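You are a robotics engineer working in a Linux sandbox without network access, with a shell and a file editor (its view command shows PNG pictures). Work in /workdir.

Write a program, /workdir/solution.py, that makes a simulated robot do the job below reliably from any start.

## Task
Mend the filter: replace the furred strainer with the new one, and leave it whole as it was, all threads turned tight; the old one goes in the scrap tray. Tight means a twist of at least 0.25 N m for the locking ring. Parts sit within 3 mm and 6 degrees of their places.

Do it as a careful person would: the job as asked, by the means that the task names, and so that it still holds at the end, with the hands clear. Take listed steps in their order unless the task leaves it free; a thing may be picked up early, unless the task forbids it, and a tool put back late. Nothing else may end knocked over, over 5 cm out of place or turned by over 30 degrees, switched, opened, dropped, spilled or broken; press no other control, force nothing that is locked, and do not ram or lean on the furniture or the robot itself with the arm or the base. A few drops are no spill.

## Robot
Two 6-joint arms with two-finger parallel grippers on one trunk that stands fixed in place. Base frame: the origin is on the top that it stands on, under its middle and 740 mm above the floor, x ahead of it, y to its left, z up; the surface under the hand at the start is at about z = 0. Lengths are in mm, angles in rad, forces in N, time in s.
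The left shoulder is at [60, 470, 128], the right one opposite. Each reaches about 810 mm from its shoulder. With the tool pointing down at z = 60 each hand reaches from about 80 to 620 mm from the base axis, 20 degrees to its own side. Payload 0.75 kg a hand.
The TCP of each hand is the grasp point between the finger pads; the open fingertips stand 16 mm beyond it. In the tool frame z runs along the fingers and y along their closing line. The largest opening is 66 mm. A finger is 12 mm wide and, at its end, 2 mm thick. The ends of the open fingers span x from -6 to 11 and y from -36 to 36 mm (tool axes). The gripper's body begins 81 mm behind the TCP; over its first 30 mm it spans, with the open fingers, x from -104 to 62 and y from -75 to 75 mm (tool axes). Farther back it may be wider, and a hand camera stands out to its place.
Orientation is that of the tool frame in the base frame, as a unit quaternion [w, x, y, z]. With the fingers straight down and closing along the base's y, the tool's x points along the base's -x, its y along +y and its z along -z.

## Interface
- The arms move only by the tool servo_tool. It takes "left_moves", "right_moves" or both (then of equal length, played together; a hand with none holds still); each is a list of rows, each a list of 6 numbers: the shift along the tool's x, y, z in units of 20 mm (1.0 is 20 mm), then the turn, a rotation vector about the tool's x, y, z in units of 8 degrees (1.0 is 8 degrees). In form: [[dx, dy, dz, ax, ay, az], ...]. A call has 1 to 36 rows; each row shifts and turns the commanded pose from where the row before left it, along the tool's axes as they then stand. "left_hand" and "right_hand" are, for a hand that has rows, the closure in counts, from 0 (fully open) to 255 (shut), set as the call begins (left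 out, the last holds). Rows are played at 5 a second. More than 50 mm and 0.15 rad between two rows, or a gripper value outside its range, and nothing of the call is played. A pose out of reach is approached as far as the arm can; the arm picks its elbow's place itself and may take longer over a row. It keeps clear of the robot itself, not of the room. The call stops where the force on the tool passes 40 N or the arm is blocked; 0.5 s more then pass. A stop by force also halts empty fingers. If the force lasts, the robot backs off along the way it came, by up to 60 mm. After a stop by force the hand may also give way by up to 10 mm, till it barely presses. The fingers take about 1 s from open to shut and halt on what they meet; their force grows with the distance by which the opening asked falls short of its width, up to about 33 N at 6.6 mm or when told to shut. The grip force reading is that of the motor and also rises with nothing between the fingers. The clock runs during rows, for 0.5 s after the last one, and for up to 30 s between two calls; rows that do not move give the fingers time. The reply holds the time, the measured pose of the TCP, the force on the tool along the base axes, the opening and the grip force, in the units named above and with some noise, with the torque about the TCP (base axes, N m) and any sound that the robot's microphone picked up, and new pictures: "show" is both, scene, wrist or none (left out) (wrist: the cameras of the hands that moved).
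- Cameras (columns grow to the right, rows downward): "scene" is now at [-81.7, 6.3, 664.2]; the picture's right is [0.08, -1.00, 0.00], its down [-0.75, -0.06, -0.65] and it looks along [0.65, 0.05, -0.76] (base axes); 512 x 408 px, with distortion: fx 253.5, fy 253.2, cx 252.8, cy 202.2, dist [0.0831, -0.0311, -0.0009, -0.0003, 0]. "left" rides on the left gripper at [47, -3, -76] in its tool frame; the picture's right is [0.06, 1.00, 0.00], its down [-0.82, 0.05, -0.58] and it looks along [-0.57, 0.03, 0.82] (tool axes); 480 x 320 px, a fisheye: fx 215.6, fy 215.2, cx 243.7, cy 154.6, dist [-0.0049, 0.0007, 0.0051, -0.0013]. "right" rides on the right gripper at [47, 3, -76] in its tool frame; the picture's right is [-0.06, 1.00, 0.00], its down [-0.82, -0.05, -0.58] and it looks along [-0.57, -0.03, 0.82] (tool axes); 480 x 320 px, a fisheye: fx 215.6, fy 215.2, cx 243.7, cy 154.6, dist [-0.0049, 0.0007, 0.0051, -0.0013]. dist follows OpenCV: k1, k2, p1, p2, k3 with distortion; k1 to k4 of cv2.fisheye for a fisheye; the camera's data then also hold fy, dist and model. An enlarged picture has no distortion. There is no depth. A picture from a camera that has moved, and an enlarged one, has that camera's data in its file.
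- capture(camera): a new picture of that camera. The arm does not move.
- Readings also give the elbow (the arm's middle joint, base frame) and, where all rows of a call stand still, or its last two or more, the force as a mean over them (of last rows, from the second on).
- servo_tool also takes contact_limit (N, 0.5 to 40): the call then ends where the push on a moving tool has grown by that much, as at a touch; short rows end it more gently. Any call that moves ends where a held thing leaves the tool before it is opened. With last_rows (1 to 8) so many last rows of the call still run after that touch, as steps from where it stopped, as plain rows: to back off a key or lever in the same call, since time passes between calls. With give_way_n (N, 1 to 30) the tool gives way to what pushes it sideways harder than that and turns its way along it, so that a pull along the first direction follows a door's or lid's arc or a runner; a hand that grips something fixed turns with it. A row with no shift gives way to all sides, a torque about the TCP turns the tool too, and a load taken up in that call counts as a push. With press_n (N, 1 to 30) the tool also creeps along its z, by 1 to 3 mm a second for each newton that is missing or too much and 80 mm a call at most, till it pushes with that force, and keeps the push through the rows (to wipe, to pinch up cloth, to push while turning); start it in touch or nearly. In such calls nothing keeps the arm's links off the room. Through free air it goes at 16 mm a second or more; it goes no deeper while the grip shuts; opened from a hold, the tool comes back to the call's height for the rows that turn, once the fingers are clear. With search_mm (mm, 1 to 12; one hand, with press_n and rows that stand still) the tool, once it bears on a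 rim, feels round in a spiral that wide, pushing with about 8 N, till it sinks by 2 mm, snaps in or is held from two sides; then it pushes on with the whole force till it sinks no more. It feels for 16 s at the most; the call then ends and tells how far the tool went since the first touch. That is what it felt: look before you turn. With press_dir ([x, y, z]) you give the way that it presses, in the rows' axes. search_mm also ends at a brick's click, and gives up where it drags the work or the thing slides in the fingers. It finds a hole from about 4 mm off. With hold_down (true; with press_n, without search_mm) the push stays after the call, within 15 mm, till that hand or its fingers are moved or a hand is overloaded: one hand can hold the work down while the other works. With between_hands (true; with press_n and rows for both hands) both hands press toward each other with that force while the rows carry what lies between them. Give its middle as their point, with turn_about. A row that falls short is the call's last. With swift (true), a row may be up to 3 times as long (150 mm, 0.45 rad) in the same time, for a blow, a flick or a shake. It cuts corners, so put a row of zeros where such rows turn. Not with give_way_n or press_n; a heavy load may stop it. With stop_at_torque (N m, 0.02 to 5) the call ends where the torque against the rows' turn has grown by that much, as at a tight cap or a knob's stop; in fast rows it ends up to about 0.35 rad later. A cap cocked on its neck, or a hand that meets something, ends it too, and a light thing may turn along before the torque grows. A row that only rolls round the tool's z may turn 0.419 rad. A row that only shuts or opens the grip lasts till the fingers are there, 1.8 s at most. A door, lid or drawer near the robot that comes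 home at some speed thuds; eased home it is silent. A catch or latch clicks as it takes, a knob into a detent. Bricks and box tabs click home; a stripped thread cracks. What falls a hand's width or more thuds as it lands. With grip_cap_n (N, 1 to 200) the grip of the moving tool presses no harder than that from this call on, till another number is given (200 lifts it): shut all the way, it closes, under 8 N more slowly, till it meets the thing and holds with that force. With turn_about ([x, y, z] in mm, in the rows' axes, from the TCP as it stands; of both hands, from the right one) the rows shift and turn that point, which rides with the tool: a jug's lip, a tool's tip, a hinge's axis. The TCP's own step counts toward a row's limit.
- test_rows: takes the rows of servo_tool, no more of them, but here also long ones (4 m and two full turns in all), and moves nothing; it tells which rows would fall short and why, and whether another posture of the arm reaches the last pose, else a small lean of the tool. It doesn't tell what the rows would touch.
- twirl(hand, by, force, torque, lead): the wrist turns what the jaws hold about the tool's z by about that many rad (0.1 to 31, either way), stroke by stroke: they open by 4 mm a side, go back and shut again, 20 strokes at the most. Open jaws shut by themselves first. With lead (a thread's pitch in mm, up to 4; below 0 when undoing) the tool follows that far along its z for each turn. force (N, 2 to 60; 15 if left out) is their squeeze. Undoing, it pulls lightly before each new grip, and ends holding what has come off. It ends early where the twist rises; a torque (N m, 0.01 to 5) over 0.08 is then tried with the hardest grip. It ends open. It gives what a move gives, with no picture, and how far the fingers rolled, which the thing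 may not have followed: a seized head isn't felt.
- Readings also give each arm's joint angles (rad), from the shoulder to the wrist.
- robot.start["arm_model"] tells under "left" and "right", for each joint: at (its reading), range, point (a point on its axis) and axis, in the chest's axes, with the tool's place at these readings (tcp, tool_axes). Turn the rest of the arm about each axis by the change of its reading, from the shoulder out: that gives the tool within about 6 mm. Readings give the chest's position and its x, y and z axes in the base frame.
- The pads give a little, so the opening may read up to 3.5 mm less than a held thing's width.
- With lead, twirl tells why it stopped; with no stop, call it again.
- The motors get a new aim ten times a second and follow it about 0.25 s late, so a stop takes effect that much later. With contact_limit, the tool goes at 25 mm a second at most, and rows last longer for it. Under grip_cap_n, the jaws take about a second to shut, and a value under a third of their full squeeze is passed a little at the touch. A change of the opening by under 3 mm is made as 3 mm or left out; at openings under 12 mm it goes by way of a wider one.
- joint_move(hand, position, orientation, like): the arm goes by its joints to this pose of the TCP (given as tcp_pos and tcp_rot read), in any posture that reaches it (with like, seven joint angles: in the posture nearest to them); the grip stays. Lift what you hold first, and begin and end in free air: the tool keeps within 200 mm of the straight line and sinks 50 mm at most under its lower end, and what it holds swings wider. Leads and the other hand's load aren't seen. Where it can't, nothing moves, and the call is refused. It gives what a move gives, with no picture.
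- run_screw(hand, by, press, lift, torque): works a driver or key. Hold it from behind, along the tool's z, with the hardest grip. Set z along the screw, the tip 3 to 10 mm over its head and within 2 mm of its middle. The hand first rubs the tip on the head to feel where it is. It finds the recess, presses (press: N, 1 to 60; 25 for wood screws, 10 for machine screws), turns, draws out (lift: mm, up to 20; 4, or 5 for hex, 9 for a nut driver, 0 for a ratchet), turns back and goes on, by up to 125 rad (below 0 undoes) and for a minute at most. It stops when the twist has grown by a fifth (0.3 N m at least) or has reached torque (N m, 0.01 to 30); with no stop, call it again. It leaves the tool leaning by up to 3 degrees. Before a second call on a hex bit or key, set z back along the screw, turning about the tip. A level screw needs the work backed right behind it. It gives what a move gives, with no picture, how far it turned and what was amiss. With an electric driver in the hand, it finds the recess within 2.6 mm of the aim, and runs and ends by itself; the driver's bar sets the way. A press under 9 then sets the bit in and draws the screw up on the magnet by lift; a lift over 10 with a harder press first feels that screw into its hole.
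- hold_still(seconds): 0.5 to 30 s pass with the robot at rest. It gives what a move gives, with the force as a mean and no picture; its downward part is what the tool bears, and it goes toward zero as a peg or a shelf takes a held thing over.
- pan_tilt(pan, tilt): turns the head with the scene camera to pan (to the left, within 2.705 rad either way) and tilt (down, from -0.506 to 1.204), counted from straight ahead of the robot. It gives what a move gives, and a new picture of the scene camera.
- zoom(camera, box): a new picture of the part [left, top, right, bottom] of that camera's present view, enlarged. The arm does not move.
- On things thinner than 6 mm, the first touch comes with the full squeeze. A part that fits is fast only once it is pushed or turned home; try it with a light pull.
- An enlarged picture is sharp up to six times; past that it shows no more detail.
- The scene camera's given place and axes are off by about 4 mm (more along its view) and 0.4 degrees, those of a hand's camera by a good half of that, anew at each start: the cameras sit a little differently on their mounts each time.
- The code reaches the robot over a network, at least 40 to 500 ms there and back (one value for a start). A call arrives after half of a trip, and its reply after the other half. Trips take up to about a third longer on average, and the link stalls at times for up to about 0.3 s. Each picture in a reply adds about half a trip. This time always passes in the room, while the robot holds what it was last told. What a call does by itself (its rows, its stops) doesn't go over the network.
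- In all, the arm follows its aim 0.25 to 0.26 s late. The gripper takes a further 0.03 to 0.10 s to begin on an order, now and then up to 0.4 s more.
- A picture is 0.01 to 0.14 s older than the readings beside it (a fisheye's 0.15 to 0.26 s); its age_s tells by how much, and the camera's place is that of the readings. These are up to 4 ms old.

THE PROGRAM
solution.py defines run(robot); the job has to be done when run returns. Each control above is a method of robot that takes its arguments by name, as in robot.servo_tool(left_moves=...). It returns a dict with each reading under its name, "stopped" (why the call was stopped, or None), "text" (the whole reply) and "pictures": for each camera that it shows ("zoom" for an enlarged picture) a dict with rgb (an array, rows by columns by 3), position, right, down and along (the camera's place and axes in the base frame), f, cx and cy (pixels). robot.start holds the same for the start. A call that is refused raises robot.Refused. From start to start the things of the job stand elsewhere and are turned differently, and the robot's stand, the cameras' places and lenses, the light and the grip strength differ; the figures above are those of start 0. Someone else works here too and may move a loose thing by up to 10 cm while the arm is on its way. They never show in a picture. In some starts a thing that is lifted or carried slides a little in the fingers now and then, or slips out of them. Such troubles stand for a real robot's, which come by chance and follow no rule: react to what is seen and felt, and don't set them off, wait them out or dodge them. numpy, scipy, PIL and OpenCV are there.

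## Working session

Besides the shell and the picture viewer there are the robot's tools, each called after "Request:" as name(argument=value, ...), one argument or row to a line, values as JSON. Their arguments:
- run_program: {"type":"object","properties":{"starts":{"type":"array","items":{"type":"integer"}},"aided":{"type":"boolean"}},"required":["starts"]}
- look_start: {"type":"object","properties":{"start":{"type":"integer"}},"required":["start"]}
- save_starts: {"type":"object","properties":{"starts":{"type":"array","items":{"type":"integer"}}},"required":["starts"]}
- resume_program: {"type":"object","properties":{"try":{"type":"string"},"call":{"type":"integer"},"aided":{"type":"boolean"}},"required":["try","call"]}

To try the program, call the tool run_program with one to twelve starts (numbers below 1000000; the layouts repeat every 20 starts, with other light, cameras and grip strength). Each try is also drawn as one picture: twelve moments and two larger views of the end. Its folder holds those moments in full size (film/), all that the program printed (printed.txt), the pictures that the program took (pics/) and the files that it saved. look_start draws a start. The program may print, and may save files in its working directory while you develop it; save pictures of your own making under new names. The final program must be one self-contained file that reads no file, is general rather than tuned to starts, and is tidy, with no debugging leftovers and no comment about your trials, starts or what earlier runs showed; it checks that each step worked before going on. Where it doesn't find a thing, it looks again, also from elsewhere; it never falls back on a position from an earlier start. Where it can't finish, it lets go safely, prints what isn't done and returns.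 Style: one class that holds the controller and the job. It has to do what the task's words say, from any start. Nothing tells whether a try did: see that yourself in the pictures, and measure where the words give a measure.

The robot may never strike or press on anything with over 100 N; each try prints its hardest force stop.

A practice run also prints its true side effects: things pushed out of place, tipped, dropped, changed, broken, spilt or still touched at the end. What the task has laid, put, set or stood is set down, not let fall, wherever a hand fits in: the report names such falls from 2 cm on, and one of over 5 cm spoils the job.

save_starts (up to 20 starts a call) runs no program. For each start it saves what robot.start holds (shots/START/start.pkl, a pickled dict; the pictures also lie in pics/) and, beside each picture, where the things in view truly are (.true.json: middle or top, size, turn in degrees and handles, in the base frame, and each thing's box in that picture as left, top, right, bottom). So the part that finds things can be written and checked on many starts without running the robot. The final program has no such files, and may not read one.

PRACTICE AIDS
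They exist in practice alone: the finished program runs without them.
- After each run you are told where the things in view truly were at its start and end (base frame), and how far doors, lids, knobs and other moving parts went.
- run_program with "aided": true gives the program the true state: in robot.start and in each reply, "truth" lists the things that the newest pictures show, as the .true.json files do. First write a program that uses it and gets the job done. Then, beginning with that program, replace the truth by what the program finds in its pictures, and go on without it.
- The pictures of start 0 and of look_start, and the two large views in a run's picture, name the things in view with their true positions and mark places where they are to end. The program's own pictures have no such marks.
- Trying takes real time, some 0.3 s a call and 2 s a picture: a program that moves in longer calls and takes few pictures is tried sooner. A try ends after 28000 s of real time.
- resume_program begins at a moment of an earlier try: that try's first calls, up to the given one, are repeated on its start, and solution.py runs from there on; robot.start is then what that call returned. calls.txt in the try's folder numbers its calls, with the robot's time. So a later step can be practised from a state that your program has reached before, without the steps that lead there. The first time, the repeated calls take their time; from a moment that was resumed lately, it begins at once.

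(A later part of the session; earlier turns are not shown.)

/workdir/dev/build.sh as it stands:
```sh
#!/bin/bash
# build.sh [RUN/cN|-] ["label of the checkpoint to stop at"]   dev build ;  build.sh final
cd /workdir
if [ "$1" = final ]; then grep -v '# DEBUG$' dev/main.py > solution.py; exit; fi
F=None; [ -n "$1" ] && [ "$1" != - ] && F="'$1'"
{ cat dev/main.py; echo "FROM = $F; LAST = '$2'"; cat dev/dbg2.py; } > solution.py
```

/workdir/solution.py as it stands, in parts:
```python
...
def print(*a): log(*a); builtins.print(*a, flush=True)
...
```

```bash
cd /workdir && sed -n 620,1200p dev/main.py | head -c 29000
```

```text
    def use(self, hand):
        """Make room for this hand at the filter, and calibrate it there the first time."""
        self.make_room(hand)
        if hand not in self.registered:
            for lean in (0.0, 0.2, -0.2):
                self.go(hand, self.pose(hand) @ self.guide[hand] @ inverse(grip_frame(lean)))
                self.guide[hand] = grip_frame(lean)
                if self.calibrate_mount(hand):
                    break
            self.guide[hand] = grip_frame(0.35)
            self.view_head(hand, 100, 210)
            self.view_head(hand, 60, 170)
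            self.registered.add(hand)

    # ---- vision ----

    def head(self, z=0.0):
        return np.r_[self.belief[SLOT["head"]][:2], z]

    def camera(self, name):
        return camera_pose(self.lens[name]) if name == "scene" else self.pose(name) @ self.mount[name]

    def enlarge(self, camera, points):
        """An enlarged picture of points that are given in the camera's axes."""
        lens = self.lens[camera]
        size = np.array(lens["rgb"].shape[1::-1])
        pixels = project(lens, points)
        low = np.clip(pixels.min(0) - 6, 0, size - 30)
        high = np.clip(pixels.max(0) + 6, low + 30, size)
        reply = self.call("zoom", camera=camera, box=[int(v) for v in (*low, *high)])
        return dict(reply["pictures"]["zoom"], cast=self.cast[camera])

    def blocked(self, hand, picture, by_load):
        """Where the fingers, and on request what they hold, cover the hand's picture."""
        half = [0, self.reading[hand + "_opening"] / 2, 0]
        hulls = [(FINGER_HULL + half) * [1, side, 1] for side in (1, -1)]
        if by_load and self.held[hand]:
            hulls += [moved(self.guide[hand], hull_points([piece], 1.5)) for piece in self.shape(self.held[hand])]
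        mask = np.zeros(picture["rgb"].shape[:2], np.uint8)
        for hull in hulls:
            pixels = project(picture, moved(inverse(self.mount[hand]), hull))
            cv2.fillConvexPoly(mask, cv2.convexHull(np.clip(pixels, -5e3, 5e3).astype(np.int32)), 1)
        return mask > 0

    def shape(self, name, fitted=False):
        """A part's shape as it is now: the ring rides on the thread, hangs on the bowl or lies around it."""
        if name == "bowl" and fitted:
            return raised(RING, self.ring_height - PARTS[name].seat) + GLASS
        if name == "bowl" and name in self.held.values():
            return raised(RING, -RING_HANG) + GLASS
        return PARTS[name].shape

    def filter_shape(self):
        if "bowl" in self.stack:
            return PLATE + raised(RING, self.ring_height) + [INSIDES]
        return PLATE + ([piece for name in self.stack for piece in raised(PARTS[name].shape, PARTS[name].seat)] or SEAT)

    def sight(self, camera, guesses, shape, prior, search=0.0, is_load=False):
        """Fit a shape that is expected at the first of these poses, or else at another or within the search."""
        eye = self.camera(camera)
        hull = hull_points([piece for piece in shape if piece.tint], search + 4)
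        picture = self.enlarge(camera, np.concatenate([moved(inverse(eye) @ guess, hull) for guess in guesses]))
        blocked = self.blocked(camera, picture, not is_load) if camera in HANDS else None
        best, to_beat = None, -1.0
        for guess, span in product(guesses, (0, search) if search else (0,)):
            narrow = np.isscalar(shape[0].size) and guess is guesses[0]
            reaches = (5, 3, 1.5, 1) if narrow else (14, 8, 5, 3, 1.5, 1)
            start = gap(np.eye(4), inverse(guess) @ scan(picture, eye, guess, shape, span)[1])
            change, covariance, share = fit_outline(picture, inverse(eye) @ guess, partial(outline, shape),
                                                    prior, reaches, blocked, start)
            if share > to_beat:
                to_beat = share + (0.02 if best else 0.06)
                best = Fit(nudged(guess, change), change, covariance, share)
            if to_beat > 0.98:
                break
        self.debug_fit(camera, shape, best, picture)  # DEBUG
        return best

    def calibrate_mount(self, hand):
        """Find where the hand's camera sits, from the edges of the fingers."""
        half = [0, self.reading[hand + "_opening"] / 2, 0]
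        rows = np.concatenate([np.stack(np.broadcast_arrays(np.linspace(a, b, 14) + half, unit(b - a), out), 1)
                               for a, b, out in np.array(FINGER_EDGES)])
        rows = np.r_[rows, rows * [1, -1, 1]]
        seen = inverse(self.mount[hand])
        picture = self.enlarge(hand, moved(seen, np.r_[rows[:, 0] + 4, rows[:, 0] - 4]))
        change, _, share = fit_outline(picture, seen, lambda eye: [("black", rows)],
                                       variances(4, 4, 4, 0.003, 0.003, 0.003), (8, 4, 2, 1, 1))
        self.debug("mount", hand, change * [1, 1, 1, 57, 57, 57], share, picture=picture)  # DEBUG
        if share > 0.6:
            self.mount[hand] = inverse(nudged(seen, change))
        return share > 0.6

    def unsettle_head(self, shift, yaw):
        """Allow for the head having shifted on the table."""
        self.spread[SLOT["head"], SLOT["head"]] += variances(shift, shift, yaw)

    def look(self, hand):
        """Correct the arm's joint offsets and the head's pose from a picture of the filter."""
        shape = self.filter_shape()
        self.spread[SLOT[hand], SLOT[hand]] += np.eye(6) * 2e-3 ** 2
        for search in (0 if hand in self.registered else 60, 40):
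            head = frame(self.head(), turn(UP * self.belief[-1]))
            tool, jacobian = self.forward(hand, self.joints(hand))
            jacobian[:3] += np.cross(jacobian[3:].T, head[:3, 3] - tool[:3, 3]).T
            slope = np.zeros((6, 15))
            slope[:, SLOT[hand]] = -jacobian
            slope[[0, 1, 5], SLOT["head"]] = np.eye(3)
            slope = np.kron(np.eye(2), head[:3, :3].T) @ slope
            prior = slope @ self.spread @ slope.T + variances(0.3, 0.3, 0.3, 1e-3, 1e-3, 1e-3)
            _, change, covariance, share = self.sight(hand, [head], shape, prior, search)
            self.debug("  surprise", change @ inverse(prior) @ change)  # DEBUG
            if share > 0.65 and change @ inverse(prior) @ change < 40:
                gain = self.spread @ slope.T @ inverse(prior)
                self.belief += gain @ change
                self.spread -= gain @ (prior - covariance) @ gain.T
                self.debug_head(hand)  # DEBUG
                return
            self.unsettle_head(20, 0.15)
            self.spread[SLOT[hand], SLOT[hand]] += np.eye(6) * 8e-3 ** 2
        raise RuntimeError("the filter is not where it was")

    def view_head(self, hand, back, height):
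        """Look at the filter from a little way off."""
        place = self.head(height) - back * np.r_[unit(self.outward(hand, self.head())), 0]
        self.travel(hand, place, height)
        self.look(hand)

    def inspect(self, hand, name, search=0.0):
        """Measure where a part stands on the table or a tray."""
        guess = frame(self.places[name])
        fit = self.sight(hand, [guess], self.shape(name), variances(15, 15, 4, 0.01, 0.01, 1e-3), search)
        if fit.share < 0.55:
            raise RuntimeError("the %s is not where it was" % name)
        self.places[name] = fit.pose[:3, 3]
        self.debug_part(name, fit.pose)  # DEBUG

    def inspect_load(self, hand):
        """Measure how the part sits in the fingers: it may have slid down or swung between them."""
        name, tool = self.held[hand], self.pose(hand)
        hold = moved(inverse(self.as_gripped[hand]), GRIP_POINT)
        guesses = [tool @ self.as_gripped[hand] @ frame(hold, turn([0, swing, 0])) @ frame(-hold - UP * slide)
                   for swing in (0, -0.25, 0.25) for slide in np.arange(0, max(PARTS[name].top - hold[2], 0) + 6, 8)]
        lever = np.eye(6)
        lever[0, 4], lever[1, 3] = -hold[2], hold[2]
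        prior = lever @ variances(1.5, 0.5, 3, 0.02, 0.06, 1e-3) @ lever.T
        fit = self.sight(hand, guesses, self.shape(name), prior, is_load=True)
        if fit.share > 0.68:
            self.guide[hand] = inverse(tool) @ fit.pose
        self.debug_part(name, self.pose(hand) @ self.guide[hand])  # DEBUG

    def is_seated(self, camera, name, head):
        """Whether the part is seen to sit squarely in its place on the head."""
        seat = head @ frame(UP * PARTS[name].seat)
        fit = self.sight(camera, [seat], self.shape(name, fitted=True), variances(1, 1, 4, 0.03, 0.03, 1e-3))
        self.debug_part(name, fit.pose)  # DEBUG
        return fit.share > 0.6 and abs(fit.change[2]) < 4 and np.linalg.norm(fit.change[3:]) < 0.1

    def find(self, camera, shape):
        """Search what the camera sees of the table, around the filter. Returns the thing's pose, or None."""
        picture = dict(self.call("capture", camera=camera)["pictures"][camera], cast=self.cast[camera])
        eye = self.camera(camera)
        yaws = [0.0] if np.isscalar(shape[0].size) else np.arange(0, np.pi, 0.2)
        tiles = product(*(np.arange(low + TILE / 2, high, TILE) for low, high in WORKSPACE.T), yaws)
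        found = [scan(picture, eye, frame([x, y, 0], turn(UP * yaw)), shape, TILE / 2) for x, y, yaw in tiles]
        for _, guess in sorted(found, key=lambda hit: -hit[0])[:3]:
            fit = self.sight(camera, [guess], shape, variances(15, 15, 4, 0.007, 0.007, 0.2))
            if fit.share > 0.6 and (shape is PLATE or np.linalg.norm(fit.pose[:3, 3] - self.head()) > 60):
                return fit.pose
        return None

    def locate(self, name, shape):
        """Find a thing with the scene camera or, failing that, with a hand's camera from above."""
        pose = self.find("scene", shape)
        for hand, x in product(HANDS, (150, 280)):
            if pose is None and not self.held[hand]:
                self.make_room(hand)
                self.guide[hand] = grip_frame(0.1)
                self.travel(hand, np.array([x, 0.55 * self.arm[hand]["point"][0, 1], 240]))
                pose = self.find(hand, shape)
                self.rest(hand)
        if pose is None:
            raise RuntimeError("the %s is not to be seen" % name)
        self.debug_part(name, pose)  # DEBUG
        return pose

    def free_spot(self, hand):
        """A place on the bare table where the hand can stand a part, and later fetch the others."""
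        cells = np.stack(np.meshgrid(*(np.arange(low, high + 60, 5.0) for low, high in WORKSPACE.T)), -1)
        pixels = project(self.table, moved(inverse(self.camera("scene")), np.dstack([cells, cells[..., 0] * 0])))
        colours = cv2.blur(sample(log_colours(self.table), pixels), (3, 3))
        colours -= np.median(colours, axis=(0, 1))
        light = colours.mean(2, keepdims=True)
        bare = (np.abs(colours - light).max(2) < 0.05) & (np.abs(light[..., 0]) < 0.6) & in_view(self.table, pixels)
        room = 5 * cv2.distanceTransform(np.pad(bare, 1).astype(np.uint8), cv2.DIST_L2, 5)[1:-1, 1:-1]
        way, reach = unit(self.outward(hand, cells)), np.linalg.norm(self.outward(hand, cells), axis=2)
        apart = np.min([np.linalg.norm(cells - place[:2] + shift, axis=2)
                        for place in (self.head(), *self.places.values())
                        for shift in (0, -50 * way, 50 * unit(self.outward(hand, place)))], axis=0)
        from_mast = np.linalg.norm(cells - np.maximum((cells * way).sum(2, keepdims=True), 0) * way, axis=2)
        margin = np.min([room - 45, apart - 115, from_mast - 130, reach - 260, 540 - reach,
                         cells[..., 0] - 30, 415 - cells[..., 0]], axis=0)
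        score = np.minimum(margin, 18) - 0.03 * np.linalg.norm(cells - self.head()[:2], axis=2)
        best = np.unravel_index(score.argmax(), score.shape)
        self.debug("spot", hand, cells[best], margin[best], picture=dict(rgb=np.dstack([bare * 120, (margin > 0) * 255, (score > score.max() - .01) * 255]).astype(np.uint8)))  # DEBUG
        if room[best] < 35:
            raise RuntimeError("there is no room on the table")
        return np.r_[cells[best], 0]

    # ---- the ring ----

    def ring_place(self):
        return self.head(self.ring_height + RING_GRIP)

    def swing(self, hand, start, end, lift=0.0, free=True, **options):
        """Carry the hand round the filter's axis; a gripped ring rises or sinks along its thread."""
        climb = 0 if free else PITCH / (2 * np.pi)
        angles = np.linspace(start, end, 2 + int(abs(end - start) / 0.095))[1:]
        heights = np.clip(self.ring_height + climb * (angles - start), RING_TIGHT, RING_FREE)
        self.ring_height = heights[-1]
        path = [self.station(hand, self.head(z + RING_GRIP + lift), a) for z, a in zip(heights, angles)]
        self.go(hand, *path, free=free, **options)

    def swing_range(self, hand):
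        """The swings between which the wrist keeps clear of the camera's mast."""
        angles = np.linspace(-RING_SWING, RING_SWING, 19)
        wrists = np.array([moved(self.station(hand, self.ring_place(), a), -200 * UP) for a in angles])
        angles = angles[(np.linalg.norm(wrists[:, :2], axis=1) > 135) | (np.abs(angles) < 0.35)]
        return angles[0], angles[-1]

    def reach_for_ring(self, hand):
        """Straddle the bowl, calibrate over the whole swing and come down to the ring."""
        self.use(hand)
        self.guide[hand] = grip_frame(RING_LEAN)
        self.view_head(hand, 50, 170)
        self.go(hand, self.station(hand, self.head(140)), self.station(hand, self.head(95)))
        low, high = self.swing_range(hand)
        for start, end in ((0, low), (low, high), (high, 0)):
            self.go(hand, *(self.station(hand, self.head(95), a) for a in np.linspace(start, end, 7)[1:]))
            self.look(hand)
        self.settle(hand, self.head(85), 1.5)
        self.go(hand, self.station(hand, self.ring_place()), step=8)
        return low, high

    def grip_ring(self, hand, start, end):
        """Swing the open fingers to the start of a stroke and shut them on the ring."""
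        self.swing(hand, start, end)
        self.look(hand)
        self.settle(hand, self.ring_place(), 1.2, end)
        if abs(self.jaws(hand, True) - RING_WIDTH) > 2.5:
            raise RuntimeError("the fingers missed the ring")
        self.unsettle_head(1.0, 0.01)

    def leave_ring(self, hand, angle):
        self.go(hand, self.station(hand, self.head(85), angle), step=8)
        self.go(hand, *(self.station(hand, self.head(100), a) for a in np.linspace(angle, 0, 7)))

    def measure_ring(self, hand):
        """The height at which the ring is seen."""
        self.look(hand)
        fit = self.sight(hand, [frame(self.head(self.ring_height))], RING, variances(0.7, 0.7, 4, 0.02, 0.02, 1e-3))
        self.debug_part("ring", fit.pose)  # DEBUG
        if fit.share < 0.4:
            raise RuntimeError("the ring is not to be seen")
        return fit.pose[2, 3]

    def twist(self, hand):
        """The torque about the filter's axis that resists tightening."""
        lever = (self.pose(hand)[:3, 3] - self.head()) / 1000
        return self.reading[hand + "_moment"][2] + np.cross(lever, self.force(hand))[2]

    def unscrew(self):
        """Turn the ring back until it comes up off its thread."""
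        hand = self.nearest_hand(self.head())
        low, high = self.reach_for_ring(hand)
        angle, came_up = 0.0, False
        for _ in range(int(4 * 2 * np.pi / (high - low))):
            self.grip_ring(hand, angle, low)
            angle, came_up = self.loosening_stroke(hand, low, high)
            self.relax(hand)
            self.jaws(hand, False)
            if came_up:
                break
        self.leave_ring(hand, angle)
        height = self.measure_ring(hand)
        if not came_up or height < RING_FREE - 3:
            self.ring_height = np.clip(height, RING_TIGHT, RING_FREE)
            raise RuntimeError("the ring is still on its thread")
        self.ring_height, self.screwed = RING_FREE, False

    def loosening_stroke(self, hand, start, end):
        """Turn the gripped ring back. Returns the swing reached and whether the ring is free.

        A free ring jams if it is turned on while it rests on the thread, so the last strokes pull it clear.
        """
        height = self.point(hand)[2]
        lift = height - self.ring_place()[2]
        if self.ring_height < RING_FREE - 1.3:
            self.swing(hand, start, end, lift, free=False, stop_at_torque=0.6)
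            self.debug_stroke(hand)  # DEBUG
            return end, False
        if self.comes_up(hand, start, height):
            return start, True
        self.swing(hand, start, end, lift + RING_PULL / 2, free=False, stop_at_torque=0.3)
        self.debug_stroke(hand)  # DEBUG
        return end, self.comes_up(hand, end, height)

    def comes_up(self, hand, angle, height):
        """Whether the gripped ring follows a light pull; if so, it is put down again."""
        self.go(hand, self.station(hand, self.head(height + RING_PULL), angle), free=False)
        self.debug("rise", self.point(hand)[2] - height, self.force(hand))  # DEBUG
        if self.point(hand)[2] < height + 0.4 * RING_PULL:
            return False
        self.lower(hand, self.head(height), angle)
        return True

    def tighten(self):
        """Run the ring down its thread until the twist rises, and check that it got there."""
        hand = self.nearest_hand(self.head())
        low, high = self.reach_for_ring(hand)
        angle, twists, self.screwed = 0.0, [], True
        for _ in range(int(5 * 2 * np.pi / (high - low))):
            self.grip_ring(hand, angle, high)
            angle = self.tightening_stroke(hand, high, low, twists)
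            self.debug_stroke(hand)  # DEBUG
            self.relax(hand)
            self.jaws(hand, False)
            if at_stop(twists):
                break
        self.unsettle_head(3.0, 0.1)
        self.leave_ring(hand, angle)
        if self.measure_ring(hand) > RING_TIGHT + 3:
            self.unscrew()
            raise RuntimeError("the ring does not go down its thread")
        if np.mean(excess(twists)[-2:]) < TWIST_ENOUGH:
            raise RuntimeError("the ring is not tight")
        self.tight = True

    def tightening_stroke(self, hand, angle, end, twists):
        """Turn the gripped ring, in ever smaller steps as it nears its stop. Returns the swing reached."""
        while angle > end + 1e-6 and not at_stop(twists):
            step = 0.05 if excess(twists)[-1] > 0.13 else 0.12 if self.ring_height < RING_TIGHT + 1.2 else 0.6
            step = min(step, angle - end)
            self.swing(hand, angle, angle - step, free=False)
            angle -= step
            twists.append(self.twist(hand))
            self.debug("twist", angle, self.ring_height, twists[-1], excess(twists)[-1], self.force(hand))  # DEBUG
        return angle

    # ---- the parts ----

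    def whereabouts(self, hand, name, search=0.0):
        """Look at a part and return where its foot is."""
        if name in self.stack:
            self.look(hand)
            return self.head(PARTS[name].seat)
        self.inspect(hand, name, search)
        return self.places[name]

    def clearance(self, name, tool):
        """How far the open hand at this pose keeps from the things around a part."""
        things = [(place, SCRAP_TRAY if other == "scrap tray" else self.shape(other))
                  for other, place in self.places.items() if other != name]
        if name not in self.stack:
            things.append((self.head(), self.filter_shape()))
        points = moved(tool, OPEN_HAND)
        return min(np.maximum(np.linalg.norm(points[:, :2] - place[:2], axis=1) - np.linalg.norm(piece.size),
                              points[:, 2] - piece.high).min() for place, shape in things for piece in shape)

    def choose_approach(self, hand, name, foot, goal):
        """Set the hand's lean and return its swing: clear of the robot and of other things, and not tried in vain."""
        grip = foot + UP * PARTS[name].grip
        best_lean = self.lean_for(hand, max(TRAVEL_HEIGHT, carrying_height(name) + PARTS[name].grip), foot, goal)
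        tried = [swing for other, place, swing in self.tried if other == name and np.linalg.norm(place - foot) < 20]
        ways = []
        for lean, swing in product({best_lean, 0.05, 0.2, 0.35, 0.55, 0.7}, np.linspace(-1.5, 1.5, 11)):
            self.guide[hand] = grip_frame(lean)
            room = self.clearance(name, self.station(hand, grip, swing))
            cost = 3 * abs(swing) + 15 * abs(lean - best_lean) + 6 * sum(abs(swing - old) < 0.4 for old in tried)
            if room > -3:
                ways.append((cost - min(room, 12), lean, swing))
        around = [np.r_[grip[:2], TRAVEL_HEIGHT], *(grip + [x, y, 0] for x, y in product((-8, 8), repeat=2))]
        for _, lean, swing in sorted(ways):
            self.guide[hand] = grip_frame(lean)
            if self.can_reach(hand, [self.station(hand, place, swing) for place in around]):
                self.debug("approach", name, foot, best_lean, lean, swing, self.clearance(name, self.station(hand, grip, swing)))  # DEBUG
                self.tried.append((name, foot, swing))
                return swing
        raise RuntimeError("the %s cannot be got at" % name)

    def take(self, hand, name, goal):
        """Grip a part, lift it clear and check that it came."""
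        part, fitted = PARTS[name], name in self.stack
        foot = self.head(part.seat) if fitted else self.places[name]
        self.use(hand)
        swing = self.choose_approach(hand, name, foot, goal)
        station = partial(self.station, hand, swing=swing)
        self.travel(hand, foot + UP * (part.top + 25), swing=swing)
        foot = self.whereabouts(hand, name, 25)
        self.go(hand, station(foot + UP * (part.top + 18)))
        foot = self.whereabouts(hand, name)
        self.go(hand, station(foot + UP * (part.grip + 8)), step=12)
        foot = self.whereabouts(hand, name)
        self.settle(hand, foot + UP * part.grip, 1.0, swing)
        opening = self.jaws(hand, True)
        self.debug("take", name, opening, self.force(hand))  # DEBUG
        if abs(opening - part.width) > 2:
            raise RuntimeError("the fingers missed the %s" % name)
        x, _, z = moved(inverse(self.pose(hand) @ self.guide[hand]), foot)
        self.guide[hand] = self.as_gripped[hand] = self.guide[hand] @ frame([x, 0, z])
        self.held[hand] = name
        self.places.pop(name, None)
        if fitted:
            self.stack.remove(name)
            self.unsettle_head(0.5, 0.005)
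        for rise in (4, 10, 16, 23):
            self.go(hand, station(foot + UP * rise), free=False)
            self.debug("lift", rise, self.point(hand) - foot, self.force(hand))  # DEBUG
            if self.point(hand)[2] < foot[2] + rise - 13:
                self.go(hand, station(foot), free=False)
                self.release(hand)
                if fitted and name == "bowl":
                    self.stack.append(name)
                    self.screwed = True
                raise RuntimeError("the %s is stuck" % name)
        self.go(hand, station(np.r_[foot[:2], carrying_height(name)]), step=12)
        self.check_load(hand)

    def check_load(self, hand):
        name = self.held[hand]
        if abs(self.reading[hand + "_opening"] - PARTS[name].width) > 4:
            raise RuntimeError("the %s has slipped out" % name)
        self.inspect_load(hand)

    def carry(self, hand, place):
        """Bring the held part over the place, checking just short of it that it still hangs clear."""
        height = carrying_height(self.held[hand])
        back = (self.point(hand) - place)[:2]
        for stop in [off_mast(place[:2] + 75 * unit(back))] * int(np.linalg.norm(back) > 90) + [place[:2]]:
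            self.travel(hand, np.r_[stop, height], height)
            self.check_load(hand)

    def let_go(self, hand):
        """Open the fingers round the standing part and draw them up past its top."""
        top, foot = PARTS[self.held[hand]].top, self.point(hand)
        self.release(hand)
        self.go(hand, self.station(hand, foot + UP * (top + 22)), step=12)
        return foot

    def set_down(self, hand, place):
        """Lower the held part until it stands at the place, let go and check that it stays."""
        name = self.held[hand]
        self.carry(hand, place)
        self.go(hand, self.station(hand, place + UP * 45))
        self.check_load(hand)
        self.go(hand, self.station(hand, place + UP * 18), step=8)
        if self.lower(hand, place) > 12:
            raise RuntimeError("something is under the %s" % name)
        self.places[name] = self.let_go(hand)
        self.inspect(hand, name, 12)

    def put_away(self, hand):
        """Stand the held part on the table, or the old strainer in the scrap tray."""
        self.make_room(hand)
        if self.held[hand] != "old strainer":
            self.set_down(hand, self.free_spot(hand))
            return
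        self.carry(hand, self.places["scrap tray"])
        tray = self.find("scene", SCRAP_TRAY)
        if tray is not None:
            self.places["scrap tray"] = np.r_[tray[:2, 3], 4]
        self.set_down(hand, self.places["scrap tray"])

    def remove(self, name):
        """Take a part off the filter, or from where it should not be, and put it away."""
        place = self.places.get(name, self.head())
        goal = self.places["scrap tray"] if name == "old strainer" else place
        hand = self.nearest_hand(place, goal)
        self.take(hand, name, goal)
        self.put_away(hand)

    def install(self, name):
        """Fetch a part and lower it onto the filter."""
        hand, part = self.nearest_hand(self.head(), self.places[name]), PARTS[name]
        self.take(hand, name, self.head())
        outward = np.r_[unit(self.outward(hand, self.head())), 0]
        for shift in (0, 0, -1.5, 1.5):
            self.carry(hand, self.head())
            self.travel(hand, self.head(part.entry + 22), 0)
            self.look(hand)
            self.check_load(hand)
            seat = self.head(part.seat) + shift * outward
            self.go(hand, self.station(hand, np.r_[seat[:2], part.entry + 12]), step=6)
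            self.settle(hand, np.r_[seat[:2], part.entry + 6], 1.0)
            if self.lower(hand, seat) < 4:
                break
        else:
            raise RuntimeError("the %s does not go on" % name)
        self.let_go(hand)
        self.stack.append(name)
        self.unsettle_head(0.5, 0.005)
        self.look(hand)
        if not self.is_seated(hand, name, frame(self.head())):
            raise RuntimeError("the %s is not seated" % name)

    # ---- the job ----

    def take_stock(self):
        """Draw the hands back and find everything that is not in them."""
        for hand in sorted(HANDS, key=lambda hand: hand != self.active):
            self.withdraw(hand)
        self.active = None
        self.lens["scene"] = self.table = self.call("pan_tilt", pan=0.0, tilt=1.0)["pictures"]["scene"]
        head = self.locate("filter", PLATE)
        self.belief[SLOT["head"]] = *head[:2, 3], np.arctan2(head[1, 0], head[0, 0])
        self.unsettle_head(7, 0.012)
        free = [name for name in PARTS if name not in self.held.values()]
        if not self.screwed:
            while self.stack and not self.is_seated("scene", self.stack[-1], head):
                self.stack.pop()
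            for name in free:
                if PARTS[name].tier == len(self.stack) and self.is_seated("scene", name, head):
                    self.stack.append(name)
        self.places = {"scrap tray": np.r_[self.locate("scrap tray", SCRAP_TRAY)[:2, 3], 4]}
        for name in free:
            if name not in self.stack:
                self.places[name] = np.r_[self.locate(name, self.shape(name))[:2, 3], 2]

    def is_scrapped(self):
        place = self.places.get("old strainer")
        return place is not None and np.linalg.norm(place - self.places["scrap tray"]) < 60

    def undone(self):
        """What is left of the job."""
        left = [] if self.is_scrapped() else ["put the old strainer in the scrap tray"]
        left += ["fit the " + name for i, name in enumerate(ORDER) if self.stack[:i + 1] != ORDER[:i + 1]]
        return left + ([] if self.tight else ["tighten the ring"])

    def work(self):
        """Carry the job on from the state that it is in."""
        for hand in HANDS:
            if self.held[hand]:
                self.put_away(hand)
        while self.stack != ORDER[:len(self.stack)]:
            if self.screwed:
                self.unscrew()
            self.remove(self.stack[-1])
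        if not self.is_scrapped():
            self.remove("old strainer")
        for name in ORDER[len(self.stack):]:
            self.install(name)
        if not self.tight:
            sel
```

```bash
cd /workdir && sed -n 620,1200p dev/main.py | tail -c +29001
```

```text
f.tighten()

    def give_up(self):
        """Set down what is held, take the hands clear and tell what is left."""
        for hand, action in product(HANDS, (self.withdraw, self.put_away, self.withdraw)):
            if self.held[hand] or action == self.withdraw:
                try:
                    action(hand)
                except self.troubles as trouble:
                    print("Trouble: %s." % trouble)
        print("Not done: %s." % (", ".join(self.undone()) or "the last check"))

    def run(self):
        """Work until a fresh look shows nothing left to do; after any trouble, begin with a fresh look."""
        for _ in range(ATTEMPTS):
            try:
                self.take_stock()
                if not self.undone():
                    print("The filter is mended.")
                    return
                self.work()
            except self.troubles as trouble:
                print("Trouble: %s." % trouble)
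        self.give_up()


def run(robot):
    FilterChange(robot).run()
```

```bash
cd /workdir && dev/build.sh final && python3 -m py_compile solution.py && (python3 -m pyflakes solution.py 2>/dev/null || echo "no pyflakes") ; grep -n -i "debug\|open(" solution.py; awk 'length>120' solution.py | wc -l; wc -l solution.py; cp solution.py dev/final_048.py; cp dev/main.py dev/main_048.py
python3 - <<'E'
import ast,re
src=open('/workdir/solution.py').read()
t=ast.parse(src)
names=[n.name for n in ast.walk(t) if isinstance(n,(ast.FunctionDef,ast.ClassDef))]
for n in t.body:
    if isinstance(n,ast.Assign):
        for x in ast.walk(n.targets[0]):
            if isinstance(x,ast.Name): names.append(x.id)
for n in names:
    if len(re.findall(r'\b'+n+r'\b',src))<2: print('unused',n)
# unused locals
for f in ast.walk(t):
    if isinstance(f,ast.FunctionDef):
        st={x.id for x in ast.walk(f) if isinstance(x,ast.Name) and isinstance(x.ctx,ast.Store)}|{a.arg for a in f.args.args}
        ld={x.id for x in ast.walk(f) if isinstance(x,ast.Name) and isinstance(x.ctx,ast.Load)}
        u=st-ld-{'_','self'}
        if u: print(f.name,u)
E
```

```text
no pyflakes
0
1179 solution.py
unused __init__
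```

Request:
run_program(
  starts=[98,99,100,101,102,103,104,105,106,107,108,112],
  aided=false,
)

```text
start 98: the program ran to its end; ended at 794 s after 626 calls; force stops 1, the hardest at 40 N; side effects: none; picture: runs/048_start98/film.png
truly, at the start (base frame, mm): inlet filter head middle [378.0, 32.0, 36.0], turned -62.0 degrees; new strainer middle [268.0, 221.0, 43.0], turned -78.0 degrees; centring cap middle [378.0, 32.0, 136.0], turned -62.0 degrees; filter bowl middle [378.0, 32.0, 103.0], turned -62.0 degrees; locking ring middle [378.0, 32.0, 54.0], turned -62.0 degrees; furred strainer middle [378.0, 32.0, 97.0], turned -62.0 degrees; scrap top [375.0, -191.0, 4.0], turned -61.0 degrees; cartridge tray middle [316.0, 287.0, 7.0], turned -78.0 degrees; scrap tray middle [375.0, -191.0, 13.0], turned -61.0 degrees; filter leaflet middle [605.0, 40.0, 133.0], turned -90.0 degrees
truly, at the end (base frame, mm): inlet filter head middle [374.0, 38.0, 36.0], turned -63.0 degrees; new strainer middle [374.0, 38.0, 97.0], turned -77.0 degrees; centring cap middle [374.0, 38.0, 136.0], turned -141.0 degrees; filter bowl middle [374.0, 38.0, 103.0], turned -64.0 degrees; locking ring middle [374.0, 38.0, 54.0], turned -6.0 degrees; furred strainer middle [389.0, -193.0, 43.0], turned -80.0 degrees; scrap top [375.0, -191.0, 4.0], turned -61.0 degrees; cartridge tray middle [316.0, 287.0, 7.0], turned -78.0 degrees; scrap tray middle [375.0, -191.0, 13.0], turned -61.0 degrees
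Trouble: stopped in row 1 (left hand): the force on the tool passed its limit at 40 N (the readings are from after the stop); the commanded pose is now the measured one.
Trouble: the cap is not where it was.
Trouble: the ring is not tight.
The filter is mended.

start 99: the program ran to its end; ended at 709 s after 556 calls; force stops 0; side effects: none; picture: runs/048_start99/film.png
truly, at the start (base frame, mm): inlet filter head middle [396.0, 63.0, 36.0], turned -120.0 degrees; new strainer middle [250.0, 289.0, 43.0], turned -91.0 degrees; centring cap middle [396.0, 63.0, 136.0], turned -120.0 degrees; filter bowl middle [396.0, 63.0, 103.0], turned -120.0 degrees; locking ring middle [396.0, 63.0, 54.0], turned -120.0 degrees; furred strainer middle [396.0, 63.0, 97.0], turned -120.0 degrees; scrap top [345.0, -163.0, 4.0], turned -112.0 degrees; scrap tray middle [345.0, -163.0, 13.0], turned -112.0 degrees; cartridge tray middle [311.0, 343.0, 7.0], turned -91.0 degrees; filter leaflet middle [605.0, 90.0, 133.0], turned -90.0 degrees
truly, at the end (base frame, mm): inlet filter head middle [388.0, 74.0, 36.0], turned -121.0 degrees; new strainer middle [388.0, 74.0, 97.0], turned -99.0 degrees; centring cap middle [388.0, 74.0, 136.0], turned -123.0 degrees; filter bowl middle [388.0, 74.0, 103.0], turned -88.0 degrees; locking ring middle [388.0, 74.0, 54.0], turned -145.0 degrees; furred strainer middle [347.0, -155.0, 43.0], turned -131.0 degrees; scrap top [345.0, -163.0, 4.0], turned -112.0 degrees; cartridge tray middle [311.0, 343.0, 7.0], turned -91.0 degrees; scrap tray middle [345.0, -163.0, 13.0], turned -112.0 degrees
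The filter is mended.

start 100: the program ran to its end; ended at 755 s after 575 calls; force stops 1, the hardest at 40 N; side effects: none; picture: runs/048_start100/film.png
truly, at the start (base frame, mm): inlet filter head middle [314.0, -22.0, 36.0], turned -52.0 degrees; new strainer middle [278.0, 219.0, 43.0], turned -78.0 degrees; centring cap middle [314.0, -22.0, 136.0], turned -52.0 degrees; filter bowl middle [314.0, -22.0, 103.0], turned -52.0 degrees; locking ring middle [314.0, -22.0, 54.0], turned -52.0 degrees; furred strainer middle [314.0, -22.0, 97.0], turned -52.0 degrees; scrap top [329.0, -214.0, 4.0], turned -96.0 degrees; cartridge tray middle [325.0, 285.0, 7.0], turned -78.0 degrees; scrap tray middle [329.0, -214.0, 13.0], turned -96.0 degrees; filter leaflet middle [605.0, 40.0, 133.0], turned -90.0 degrees
truly, at the end (base frame, mm): inlet filter head middle [306.0, -36.0, 36.0], turned -55.0 degrees; new strainer middle [306.0, -36.0, 97.0], turned -86.0 degrees; centring cap middle [306.0, -36.0, 136.0], turned -15.0 degrees; filter bowl middle [306.0, -36.0, 103.0], turned -43.0 degrees; locking ring middle [306.0, -36.0, 54.0], turned -55.0 degrees; furred strainer middle [329.0, -216.0, 43.0], turned -71.0 degrees; scrap top [329.0, -214.0, 4.0], turned -96.0 degrees; cartridge tray middle [325.0, 285.0, 7.0], turned -78.0 degrees; scrap tray middle [329.0, -214.0, 13.0], turned -96.0 degrees
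Trouble: stopped in row 1 (right hand): the force on the tool passed its limit at 40 N (the readings are from after the stop); the commanded pose is now the measured one.
The filter is mended.

start 101: the program ran to its end; ended at 865 s after 573 calls; force stops 0; side effects: none; picture: runs/048_start101/film.png
truly, at the start (base frame, mm): inlet filter head middle [385.0, 1.0, 36.0], turned -82.0 degrees; new strainer middle [278.0, 171.0, 43.0], turned -74.0 degrees; centring cap middle [385.0, 1.0, 136.0], turned -82.0 degrees; filter bowl middle [385.0, 1.0, 103.0], turned -82.0 degrees; locking ring middle [385.0, 1.0, 54.0], turned -82.0 degrees; furred strainer middle [385.0, 1.0, 97.0], turned -82.0 degrees; scrap top [322.0, -254.0, 4.0], turned -110.0 degrees; scrap tray middle [322.0, -254.0, 13.0], turned -110.0 degrees; cartridge tray middle [321.0, 240.0, 7.0], turned -74.0 degrees; filter leaflet middle [605.0, -10.0, 133.0], turned -90.0 degrees
truly, at the end (base frame, mm): inlet filter head middle [372.0, -14.0, 36.0], turned -83.0 degrees; new strainer middle [372.0, -13.0, 97.0], turned -77.0 degrees; centring cap middle [372.0, -13.0, 136.0], turned -26.0 degrees; filter bowl middle [373.0, -13.0, 103.0], turned -69.0 degrees; locking ring middle [372.0, -14.0, 54.0], turned -99.0 degrees; furred strainer middle [327.0, -262.0, 43.0], turned -95.0 degrees; scrap top [322.0, -254.0, 4.0], turned -110.0 degrees; scrap tray middle [322.0, -254.0, 13.0], turned -110.0 degrees; cartridge tray middle [321.0, 240.0, 7.0], turned -74.0 degrees
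The filter is mended.

start 102: the program ran to its end; ended at 733 s after 540 calls; force stops 0; side effects: none; picture: runs/048_start102/film.png
truly, at the start (base frame, mm): inlet filter head middle [298.0, 3.0, 36.0], turned -53.0 degrees; new strainer middle [231.0, 206.0, 43.0], turned -85.0 degrees; centring cap middle [298.0, 3.0, 136.0], turned -53.0 degrees; filter bowl middle [298.0, 3.0, 103.0], turned -53.0 degrees; locking ring middle [298.0, 3.0, 54.0], turned -53.0 degrees; furred strainer middle [298.0, 3.0, 97.0], turned -53.0 degrees; scrap top [276.0, -231.0, 4.0], turned -61.0 degrees; scrap tray middle [276.0, -231.0, 13.0], turned -61.0 degrees; cartridge tray middle [286.0, 267.0, 7.0], turned -85.0 degrees; filter leaflet middle [555.0, -10.0, 133.0], turned -90.0 degrees
truly, at the end (base frame, mm): inlet filter head middle [293.0, 20.0, 36.0], turned -52.0 degrees; new strainer middle [293.0, 20.0, 97.0], turned -89.0 degrees; centring cap middle [294.0, 20.0, 136.0], turned 1.0 degrees; filter bowl middle [293.0, 20.0, 103.0], turned -51.0 degrees; locking ring middle [293.0, 20.0, 55.0], turned -7.0 degrees; furred strainer middle [280.0, -229.0, 43.0], turned -66.0 degrees; scrap top [276.0, -231.0, 4.0], turned -61.0 degrees; cartridge tray middle [286.0, 267.0, 7.0], turned -85.0 degrees; scrap tray middle [276.0, -231.0, 13.0], turned -61.0 degrees
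The filter is mended.

start 103: the program ran to its end; ended at 940 s after 571 calls; force stops 0; side effects: none; picture: runs/048_start103/film.png
truly, at the start (base frame, mm): inlet filter head middle [401.0, 53.0, 36.0], turned -124.0 degrees; new strainer middle [271.0, 253.0, 43.0], turned -83.0 degrees; centring cap middle [401.0, 53.0, 136.0], turned -124.0 degrees; filter bowl middle [401.0, 53.0, 103.0], turned -124.0 degrees; locking ring middle [401.0, 53.0, 54.0], turned -124.0 degrees; furred strainer middle [401.0, 53.0, 97.0], turned -124.0 degrees; scrap top [333.0, -219.0, 4.0], turned -84.0 degrees; scrap tray middle [333.0, -219.0, 13.0], turned -84.0 degrees; cartridge tray middle [324.0, 315.0, 7.0], turned -83.0 degrees; filter leaflet middle [611.0, 28.0, 133.0], turned -90.0 degrees
truly, at the end (base frame, mm): inlet filter head middle [387.0, 66.0, 36.0], turned -128.0 degrees; new strainer middle [387.0, 66.0, 97.0], turned -94.0 degrees; centring cap middle [388.0, 66.0, 136.0], turned -130.0 degrees; filter bowl middle [387.0, 66.0, 103.0], turned -111.0 degrees; locking ring middle [387.0, 66.0, 55.0], turned -128.0 degrees; furred strainer middle [338.0, -214.0, 43.0], turned -139.0 degrees; scrap top [333.0, -219.0, 4.0], turned -84.0 degrees; cartridge tray middle [324.0, 315.0, 7.0], turned -83.0 degrees; scrap tray middle [333.0, -219.0, 13.0], turned -84.0 degrees
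The filter is mended.

start 104: the program ran to its end; ended at 842 s after 542 calls; force stops 0; side effects: none; picture: runs/048_start104/film.png
truly, at the start (base frame, mm): inlet filter head middle [317.0, 53.0, 36.0], turned -57.0 degrees; new strainer middle [227.0, 275.0, 43.0], turned -102.0 degrees; centring cap middle [317.0, 53.0, 136.0], turned -57.0 degrees; filter bowl middle [317.0, 53.0, 103.0], turned -57.0 degrees; locking ring middle [317.0, 53.0, 54.0], turned -57.0 degrees; furred strainer middle [317.0, 53.0, 97.0], turned -57.0 degrees; scrap top [292.0, -218.0, 4.0], turned -84.0 degrees; cartridge tray middle [297.0, 316.0, 7.0], turned -102.0 degrees; scrap tray middle [292.0, -218.0, 13.0], turned -84.0 degrees; filter leaflet middle [555.0, 40.0, 133.0], turned -90.0 degrees
truly, at the end (base frame, mm): inlet filter head middle [311.0, 66.0, 36.0], turned -55.0 degrees; new strainer middle [311.0, 66.0, 97.0], turned -109.0 degrees; centring cap middle [311.0, 65.0, 136.0], turned -43.0 degrees; filter bowl middle [311.0, 66.0, 103.0], turned -5.0 degrees; locking ring middle [311.0, 66.0, 54.0], turned -8.0 degrees; furred strainer middle [287.0, -219.0, 43.0], turned -70.0 degrees; scrap top [292.0, -218.0, 4.0], turned -84.0 degrees; cartridge tray middle [297.0, 316.0, 7.0], turned -102.0 degrees; scrap tray middle [292.0, -218.0, 13.0], turned -84.0 degrees
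The filter is mended.

start 105: the program ran to its end; ended at 895 s after 538 calls; force stops 0; side effects: none; picture: runs/048_start105/film.png
truly, at the start (base frame, mm): inlet filter head middle [246.0, -78.0, 36.0], turned -86.0 degrees; new strainer middle [270.0, 146.0, 43.0], turned -83.0 degrees; centring cap middle [246.0, -78.0, 136.0], turned -86.0 degrees; filter bowl middle [246.0, -78.0, 103.0], turned -86.0 degrees; locking ring middle [246.0, -78.0, 54.0], turned -86.0 degrees; furred strainer middle [246.0, -78.0, 97.0], turned -86.0 degrees; scrap top [326.0, -252.0, 4.0], turned -93.0 degrees; scrap tray middle [326.0, -252.0, 13.0], turned -93.0 degrees; cartridge tray middle [323.0, 207.0, 7.0], turned -83.0 degrees; filter leaflet middle [604.0, -8.0, 133.0], turned -91.0 degrees
truly, at the end (base frame, mm): inlet filter head middle [240.0, -94.0, 36.0], turned -87.0 degrees; new strainer middle [241.0, -94.0, 97.0], turned -97.0 degrees; centring cap middle [241.0, -94.0, 136.0], turned -78.0 degrees; filter bowl middle [241.0, -94.0, 103.0], turned -37.0 degrees; locking ring middle [240.0, -94.0, 55.0], turned -41.0 degrees; furred strainer middle [335.0, -256.0, 43.0], turned -70.0 degrees; scrap top [326.0, -252.0, 4.0], turned -93.0 degrees; scrap tray middle [326.0, -252.0, 13.0], turned -93.0 degrees; cartridge tray middle [323.0, 207.0, 7.0], turned -83.0 degrees
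The filter is mended.

start 106: the program ran to its end; ended at 925 s after 545 calls; force stops 0; side effects: none; picture: runs/048_start106/film.png
truly, at the start (base frame, mm): inlet filter head middle [272.0, -14.0, 36.0], turned -104.0 degrees; new strainer middle [252.0, 274.0, 43.0], turned -99.0 degrees; centring cap middle [272.0, -14.0, 136.0], turned -104.0 degrees; filter bowl middle [272.0, -14.0, 103.0], turned -104.0 degrees; locking ring middle [272.0, -14.0, 54.0], turned -104.0 degrees; furred strainer middle [272.0, -14.0, 97.0], turned -104.0 degrees; scrap top [337.0, -236.0, 4.0], turned -90.0 degrees; scrap tray middle [337.0, -236.0, 13.0], turned -90.0 degrees; filter leaflet middle [610.0, 48.0, 133.0], turned -90.0 degrees; cartridge tray middle [320.0, 319.0, 7.0], turned -99.0 degrees
truly, at the end (base frame, mm): inlet filter head middle [267.0, -29.0, 36.0], turned -105.0 degrees; new strainer middle [267.0, -28.0, 97.0], turned -120.0 degrees; centring cap middle [267.0, -29.0, 136.0], turned -156.0 degrees; filter bowl middle [267.0, -28.0, 103.0], turned -97.0 degrees; locking ring middle [267.0, -29.0, 54.0], turned -19.0 degrees; furred strainer middle [350.0, -239.0, 43.0], turned -130.0 degrees; scrap top [337.0, -236.0, 4.0], turned -90.0 degrees; cartridge tray middle [320.0, 319.0, 7.0], turned -99.0 degrees; scrap tray middle [337.0, -236.0, 13.0], turned -90.0 degrees
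The filter is mended.

start 107: the program ran to its end; ended at 701 s after 530 calls; force stops 0; side effects: none; picture: runs/048_start107/film.png
truly, at the start (base frame, mm): inlet filter head middle [294.0, -57.0, 36.0], turned -60.0 degrees; new strainer middle [252.0, 110.0, 43.0], turned -89.0 degrees; centring cap middle [294.0, -57.0, 136.0], turned -60.0 degrees; filter bowl middle [294.0, -57.0, 103.0], turned -60.0 degrees; locking ring middle [294.0, -57.0, 54.0], turned -60.0 degrees; furred strainer middle [294.0, -57.0, 97.0], turned -60.0 degrees; scrap top [383.0, -345.0, 4.0], turned -116.0 degrees; cartridge tray middle [311.0, 165.0, 7.0], turned -89.0 degrees; scrap tray middle [383.0, -345.0, 13.0], turned -116.0 degrees; filter leaflet middle [605.0, -60.0, 133.0], turned -90.0 degrees
truly, at the end (base frame, mm): inlet filter head middle [287.0, -70.0, 36.0], turned -62.0 degrees; new strainer middle [287.0, -69.0, 97.0], turned -96.0 degrees; centring cap middle [287.0, -69.0, 136.0], turned -99.0 degrees; filter bowl middle [287.0, -69.0, 103.0], turned -17.0 degrees; locking ring middle [287.0, -70.0, 55.0], turned -12.0 degrees; furred strainer middle [381.0, -354.0, 43.0], turned -106.0 degrees; scrap top [383.0, -345.0, 4.0], turned -116.0 degrees; scrap tray middle [383.0, -345.0, 13.0], turned -116.0 degrees; cartridge tray middle [311.0, 165.0, 7.0], turned -89.0 degrees
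The filter is mended.

start 108: the program ran to its end; ended at 953 s after 560 calls; force stops 0; side effects: none; picture: runs/048_start108/film.png
truly, at the start (base frame, mm): inlet filter head middle [157.0, -46.0, 36.0], turned -63.0 degrees; new strainer middle [190.0, 232.0, 43.0], turned -103.0 degrees; centring cap middle [157.0, -46.0, 136.0], turned -63.0 degrees; filter bowl middle [157.0, -46.0, 103.0], turned -63.0 degrees; locking ring middle [157.0, -46.0, 54.0], turned -63.0 degrees; furred strainer middle [157.0, -46.0, 97.0], turned -63.0 degrees; scrap top [326.0, -255.0, 4.0], turned -85.0 degrees; scrap tray middle [326.0, -255.0, 13.0], turned -85.0 degrees; cartridge tray middle [261.0, 272.0, 7.0], turned -103.0 degrees; filter leaflet middle [556.0, -6.0, 133.0], turned -89.0 degrees
truly, at the end (base frame, mm): inlet filter head middle [153.0, -66.0, 36.0], turned -65.0 degrees; new strainer middle [153.0, -67.0, 97.0], turned -121.0 degrees; centring cap middle [153.0, -66.0, 136.0], turned -37.0 degrees; filter bowl middle [153.0, -66.0, 103.0], turned -44.0 degrees; locking ring middle [153.0, -66.0, 54.0], turned -56.0 degrees; furred strainer middle [333.0, -258.0, 43.0], turned -79.0 degrees; scrap top [326.0, -255.0, 4.0], turned -85.0 degrees; scrap tray middle [326.0, -255.0, 13.0], turned -85.0 degrees; cartridge tray middle [261.0, 272.0, 7.0], turned -103.0 degrees
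The filter is mended.

start 112: the program ran to its end; ended at 741 s after 561 calls; force stops 0; side effects: none; picture: runs/048_start112/film.png
truly, at the start (base frame, mm): inlet filter head middle [208.0, -27.0, 36.0], turned -45.0 degrees; new strainer middle [230.0, 222.0, 43.0], turned -90.0 degrees; centring cap middle [208.0, -27.0, 136.0], turned -45.0 degrees; filter bowl middle [208.0, -27.0, 103.0], turned -45.0 degrees; locking ring middle [208.0, -27.0, 54.0], turned -45.0 degrees; furred strainer middle [208.0, -27.0, 97.0], turned -45.0 degrees; scrap top [320.0, -288.0, 4.0], turned -118.0 degrees; scrap tray middle [320.0, -288.0, 13.0], turned -118.0 degrees; filter leaflet middle [555.0, -15.0, 133.0], turned -89.0 degrees; cartridge tray middle [290.0, 277.0, 7.0], turned -90.0 degrees
truly, at the end (base frame, mm): inlet filter head middle [199.0, -51.0, 36.0], turned -48.0 degrees; new strainer middle [199.0, -51.0, 97.0], turned -112.0 degrees; centring cap middle [199.0, -51.0, 136.0], turned -55.0 degrees; filter bowl middle [199.0, -51.0, 103.0], turned -54.0 degrees; locking ring middle [199.0, -51.0, 54.0], turned -90.0 degrees; furred strainer middle [318.0, -295.0, 43.0], turned -87.0 degrees; scrap top [320.0, -288.0, 4.0], turned -118.0 degrees; scrap tray middle [320.0, -288.0, 13.0], turned -118.0 degrees; cartridge tray middle [290.0, 277.0, 7.0], turned -90.0 degrees
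The filter is mended.
```

```bash
cd /workdir && ls runs/048_start98 && grep -n -i "stop" runs/048_start98/calls.txt | head; head -c 1500 runs/048_start98/calls.txt; echo; cat runs/048_start98/printed.txt; ls runs/048_start98/pics | wc -l; ls runs/048_start98/film
```

```text
calls.txt
film
film.png
pics
printed.txt
solution.py
1 0.8 s servo_tool
2 1.6 s servo_tool
3 5.8 s servo_tool
4 6.6 s servo_tool
5 7.4 s servo_tool
6 12.6 s servo_tool
7 13.7 s pan_tilt
8 13.8 s capture
9 14.6 s zoom
10 14.7 s capture
11 15.5 s zoom
12 15.7 s capture
13 15.9 s zoom
14 17.4 s servo_tool
15 17.5 s zoom
16 21.6 s servo_tool
17 21.6 s zoom
18 22.9 s servo_tool
19 22.9 s zoom
20 24.2 s servo_tool
21 24.3 s zoom
22 25.9 s servo_tool
23 28.9 s servo_tool
24 29.0 s zoom
25 34.3 s servo_tool
26 34.4 s zoom
27 37.4 s servo_tool
28 37.5 s zoom
29 38.4 s servo_tool
30 39.8 s servo_tool
31 42.7 s servo_tool
32 42.8 s zoom
33 44.4 s servo_tool
34 50.2 s servo_tool
35 51.0 s servo_tool
36 52.0 s servo_tool
37 57.4 s servo_tool
38 57.4 s zoom
39 59.0 s servo_tool
40 64.6 s servo_tool
41 65.4 s servo_tool
42 66.4 s servo_tool
43 72.2 s servo_tool
44 72.2 s zoom
45 74.0 s servo_tool
46 79.6 s servo_tool
47 80.4 s servo_tool
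48 81.3 s servo_tool
49 86.8 s servo_tool
50 86.8 s zoom
51 88.4 s servo_tool
52 94.0 s servo_tool
53 94.8 s servo_tool
54 95.8 s servo_tool
55 101.3 s servo_tool
56 101.3 s zoom
57 102.9 s servo_tool
58 108.3 s servo_tool
59 109.1 s servo_tool
60 110.3 s servo_tool
61 116.0 s servo_tool
62 116.1 s zoom
63 117.7 s servo_tool
64 123.5 s servo_tool
65 124.3 s servo_tool
66 125.3 s servo_tool
67 130.9 s servo_tool
68 130.9 s zoom
69 132.5 s servo_tool
70 138.1 s servo_tool
71 138.9 s servo_tool
72 139.9 s servo_tool
73 145.3 s servo_tool
74 145.3 s zoom
75 146.9 s servo_tool
76 152.5 s servo_tool
77 153.3 s serv
Trouble: stopped in row 1 (left hand): the force on the tool passed its limit at 40 N (the readings are from after the stop); the commanded pose is now the measured one.
Trouble: the cap is not where it was.
Trouble: the ring is not tight.
The filter is mended.
310
00_0s.png
01_29s.png
02_87s.png
03_193s.png
04_245s.png
05_369s.png
06_426s.png
07_476s.png
08_592s.png
09_744s.png
10_792s.png
11_794s.png
```

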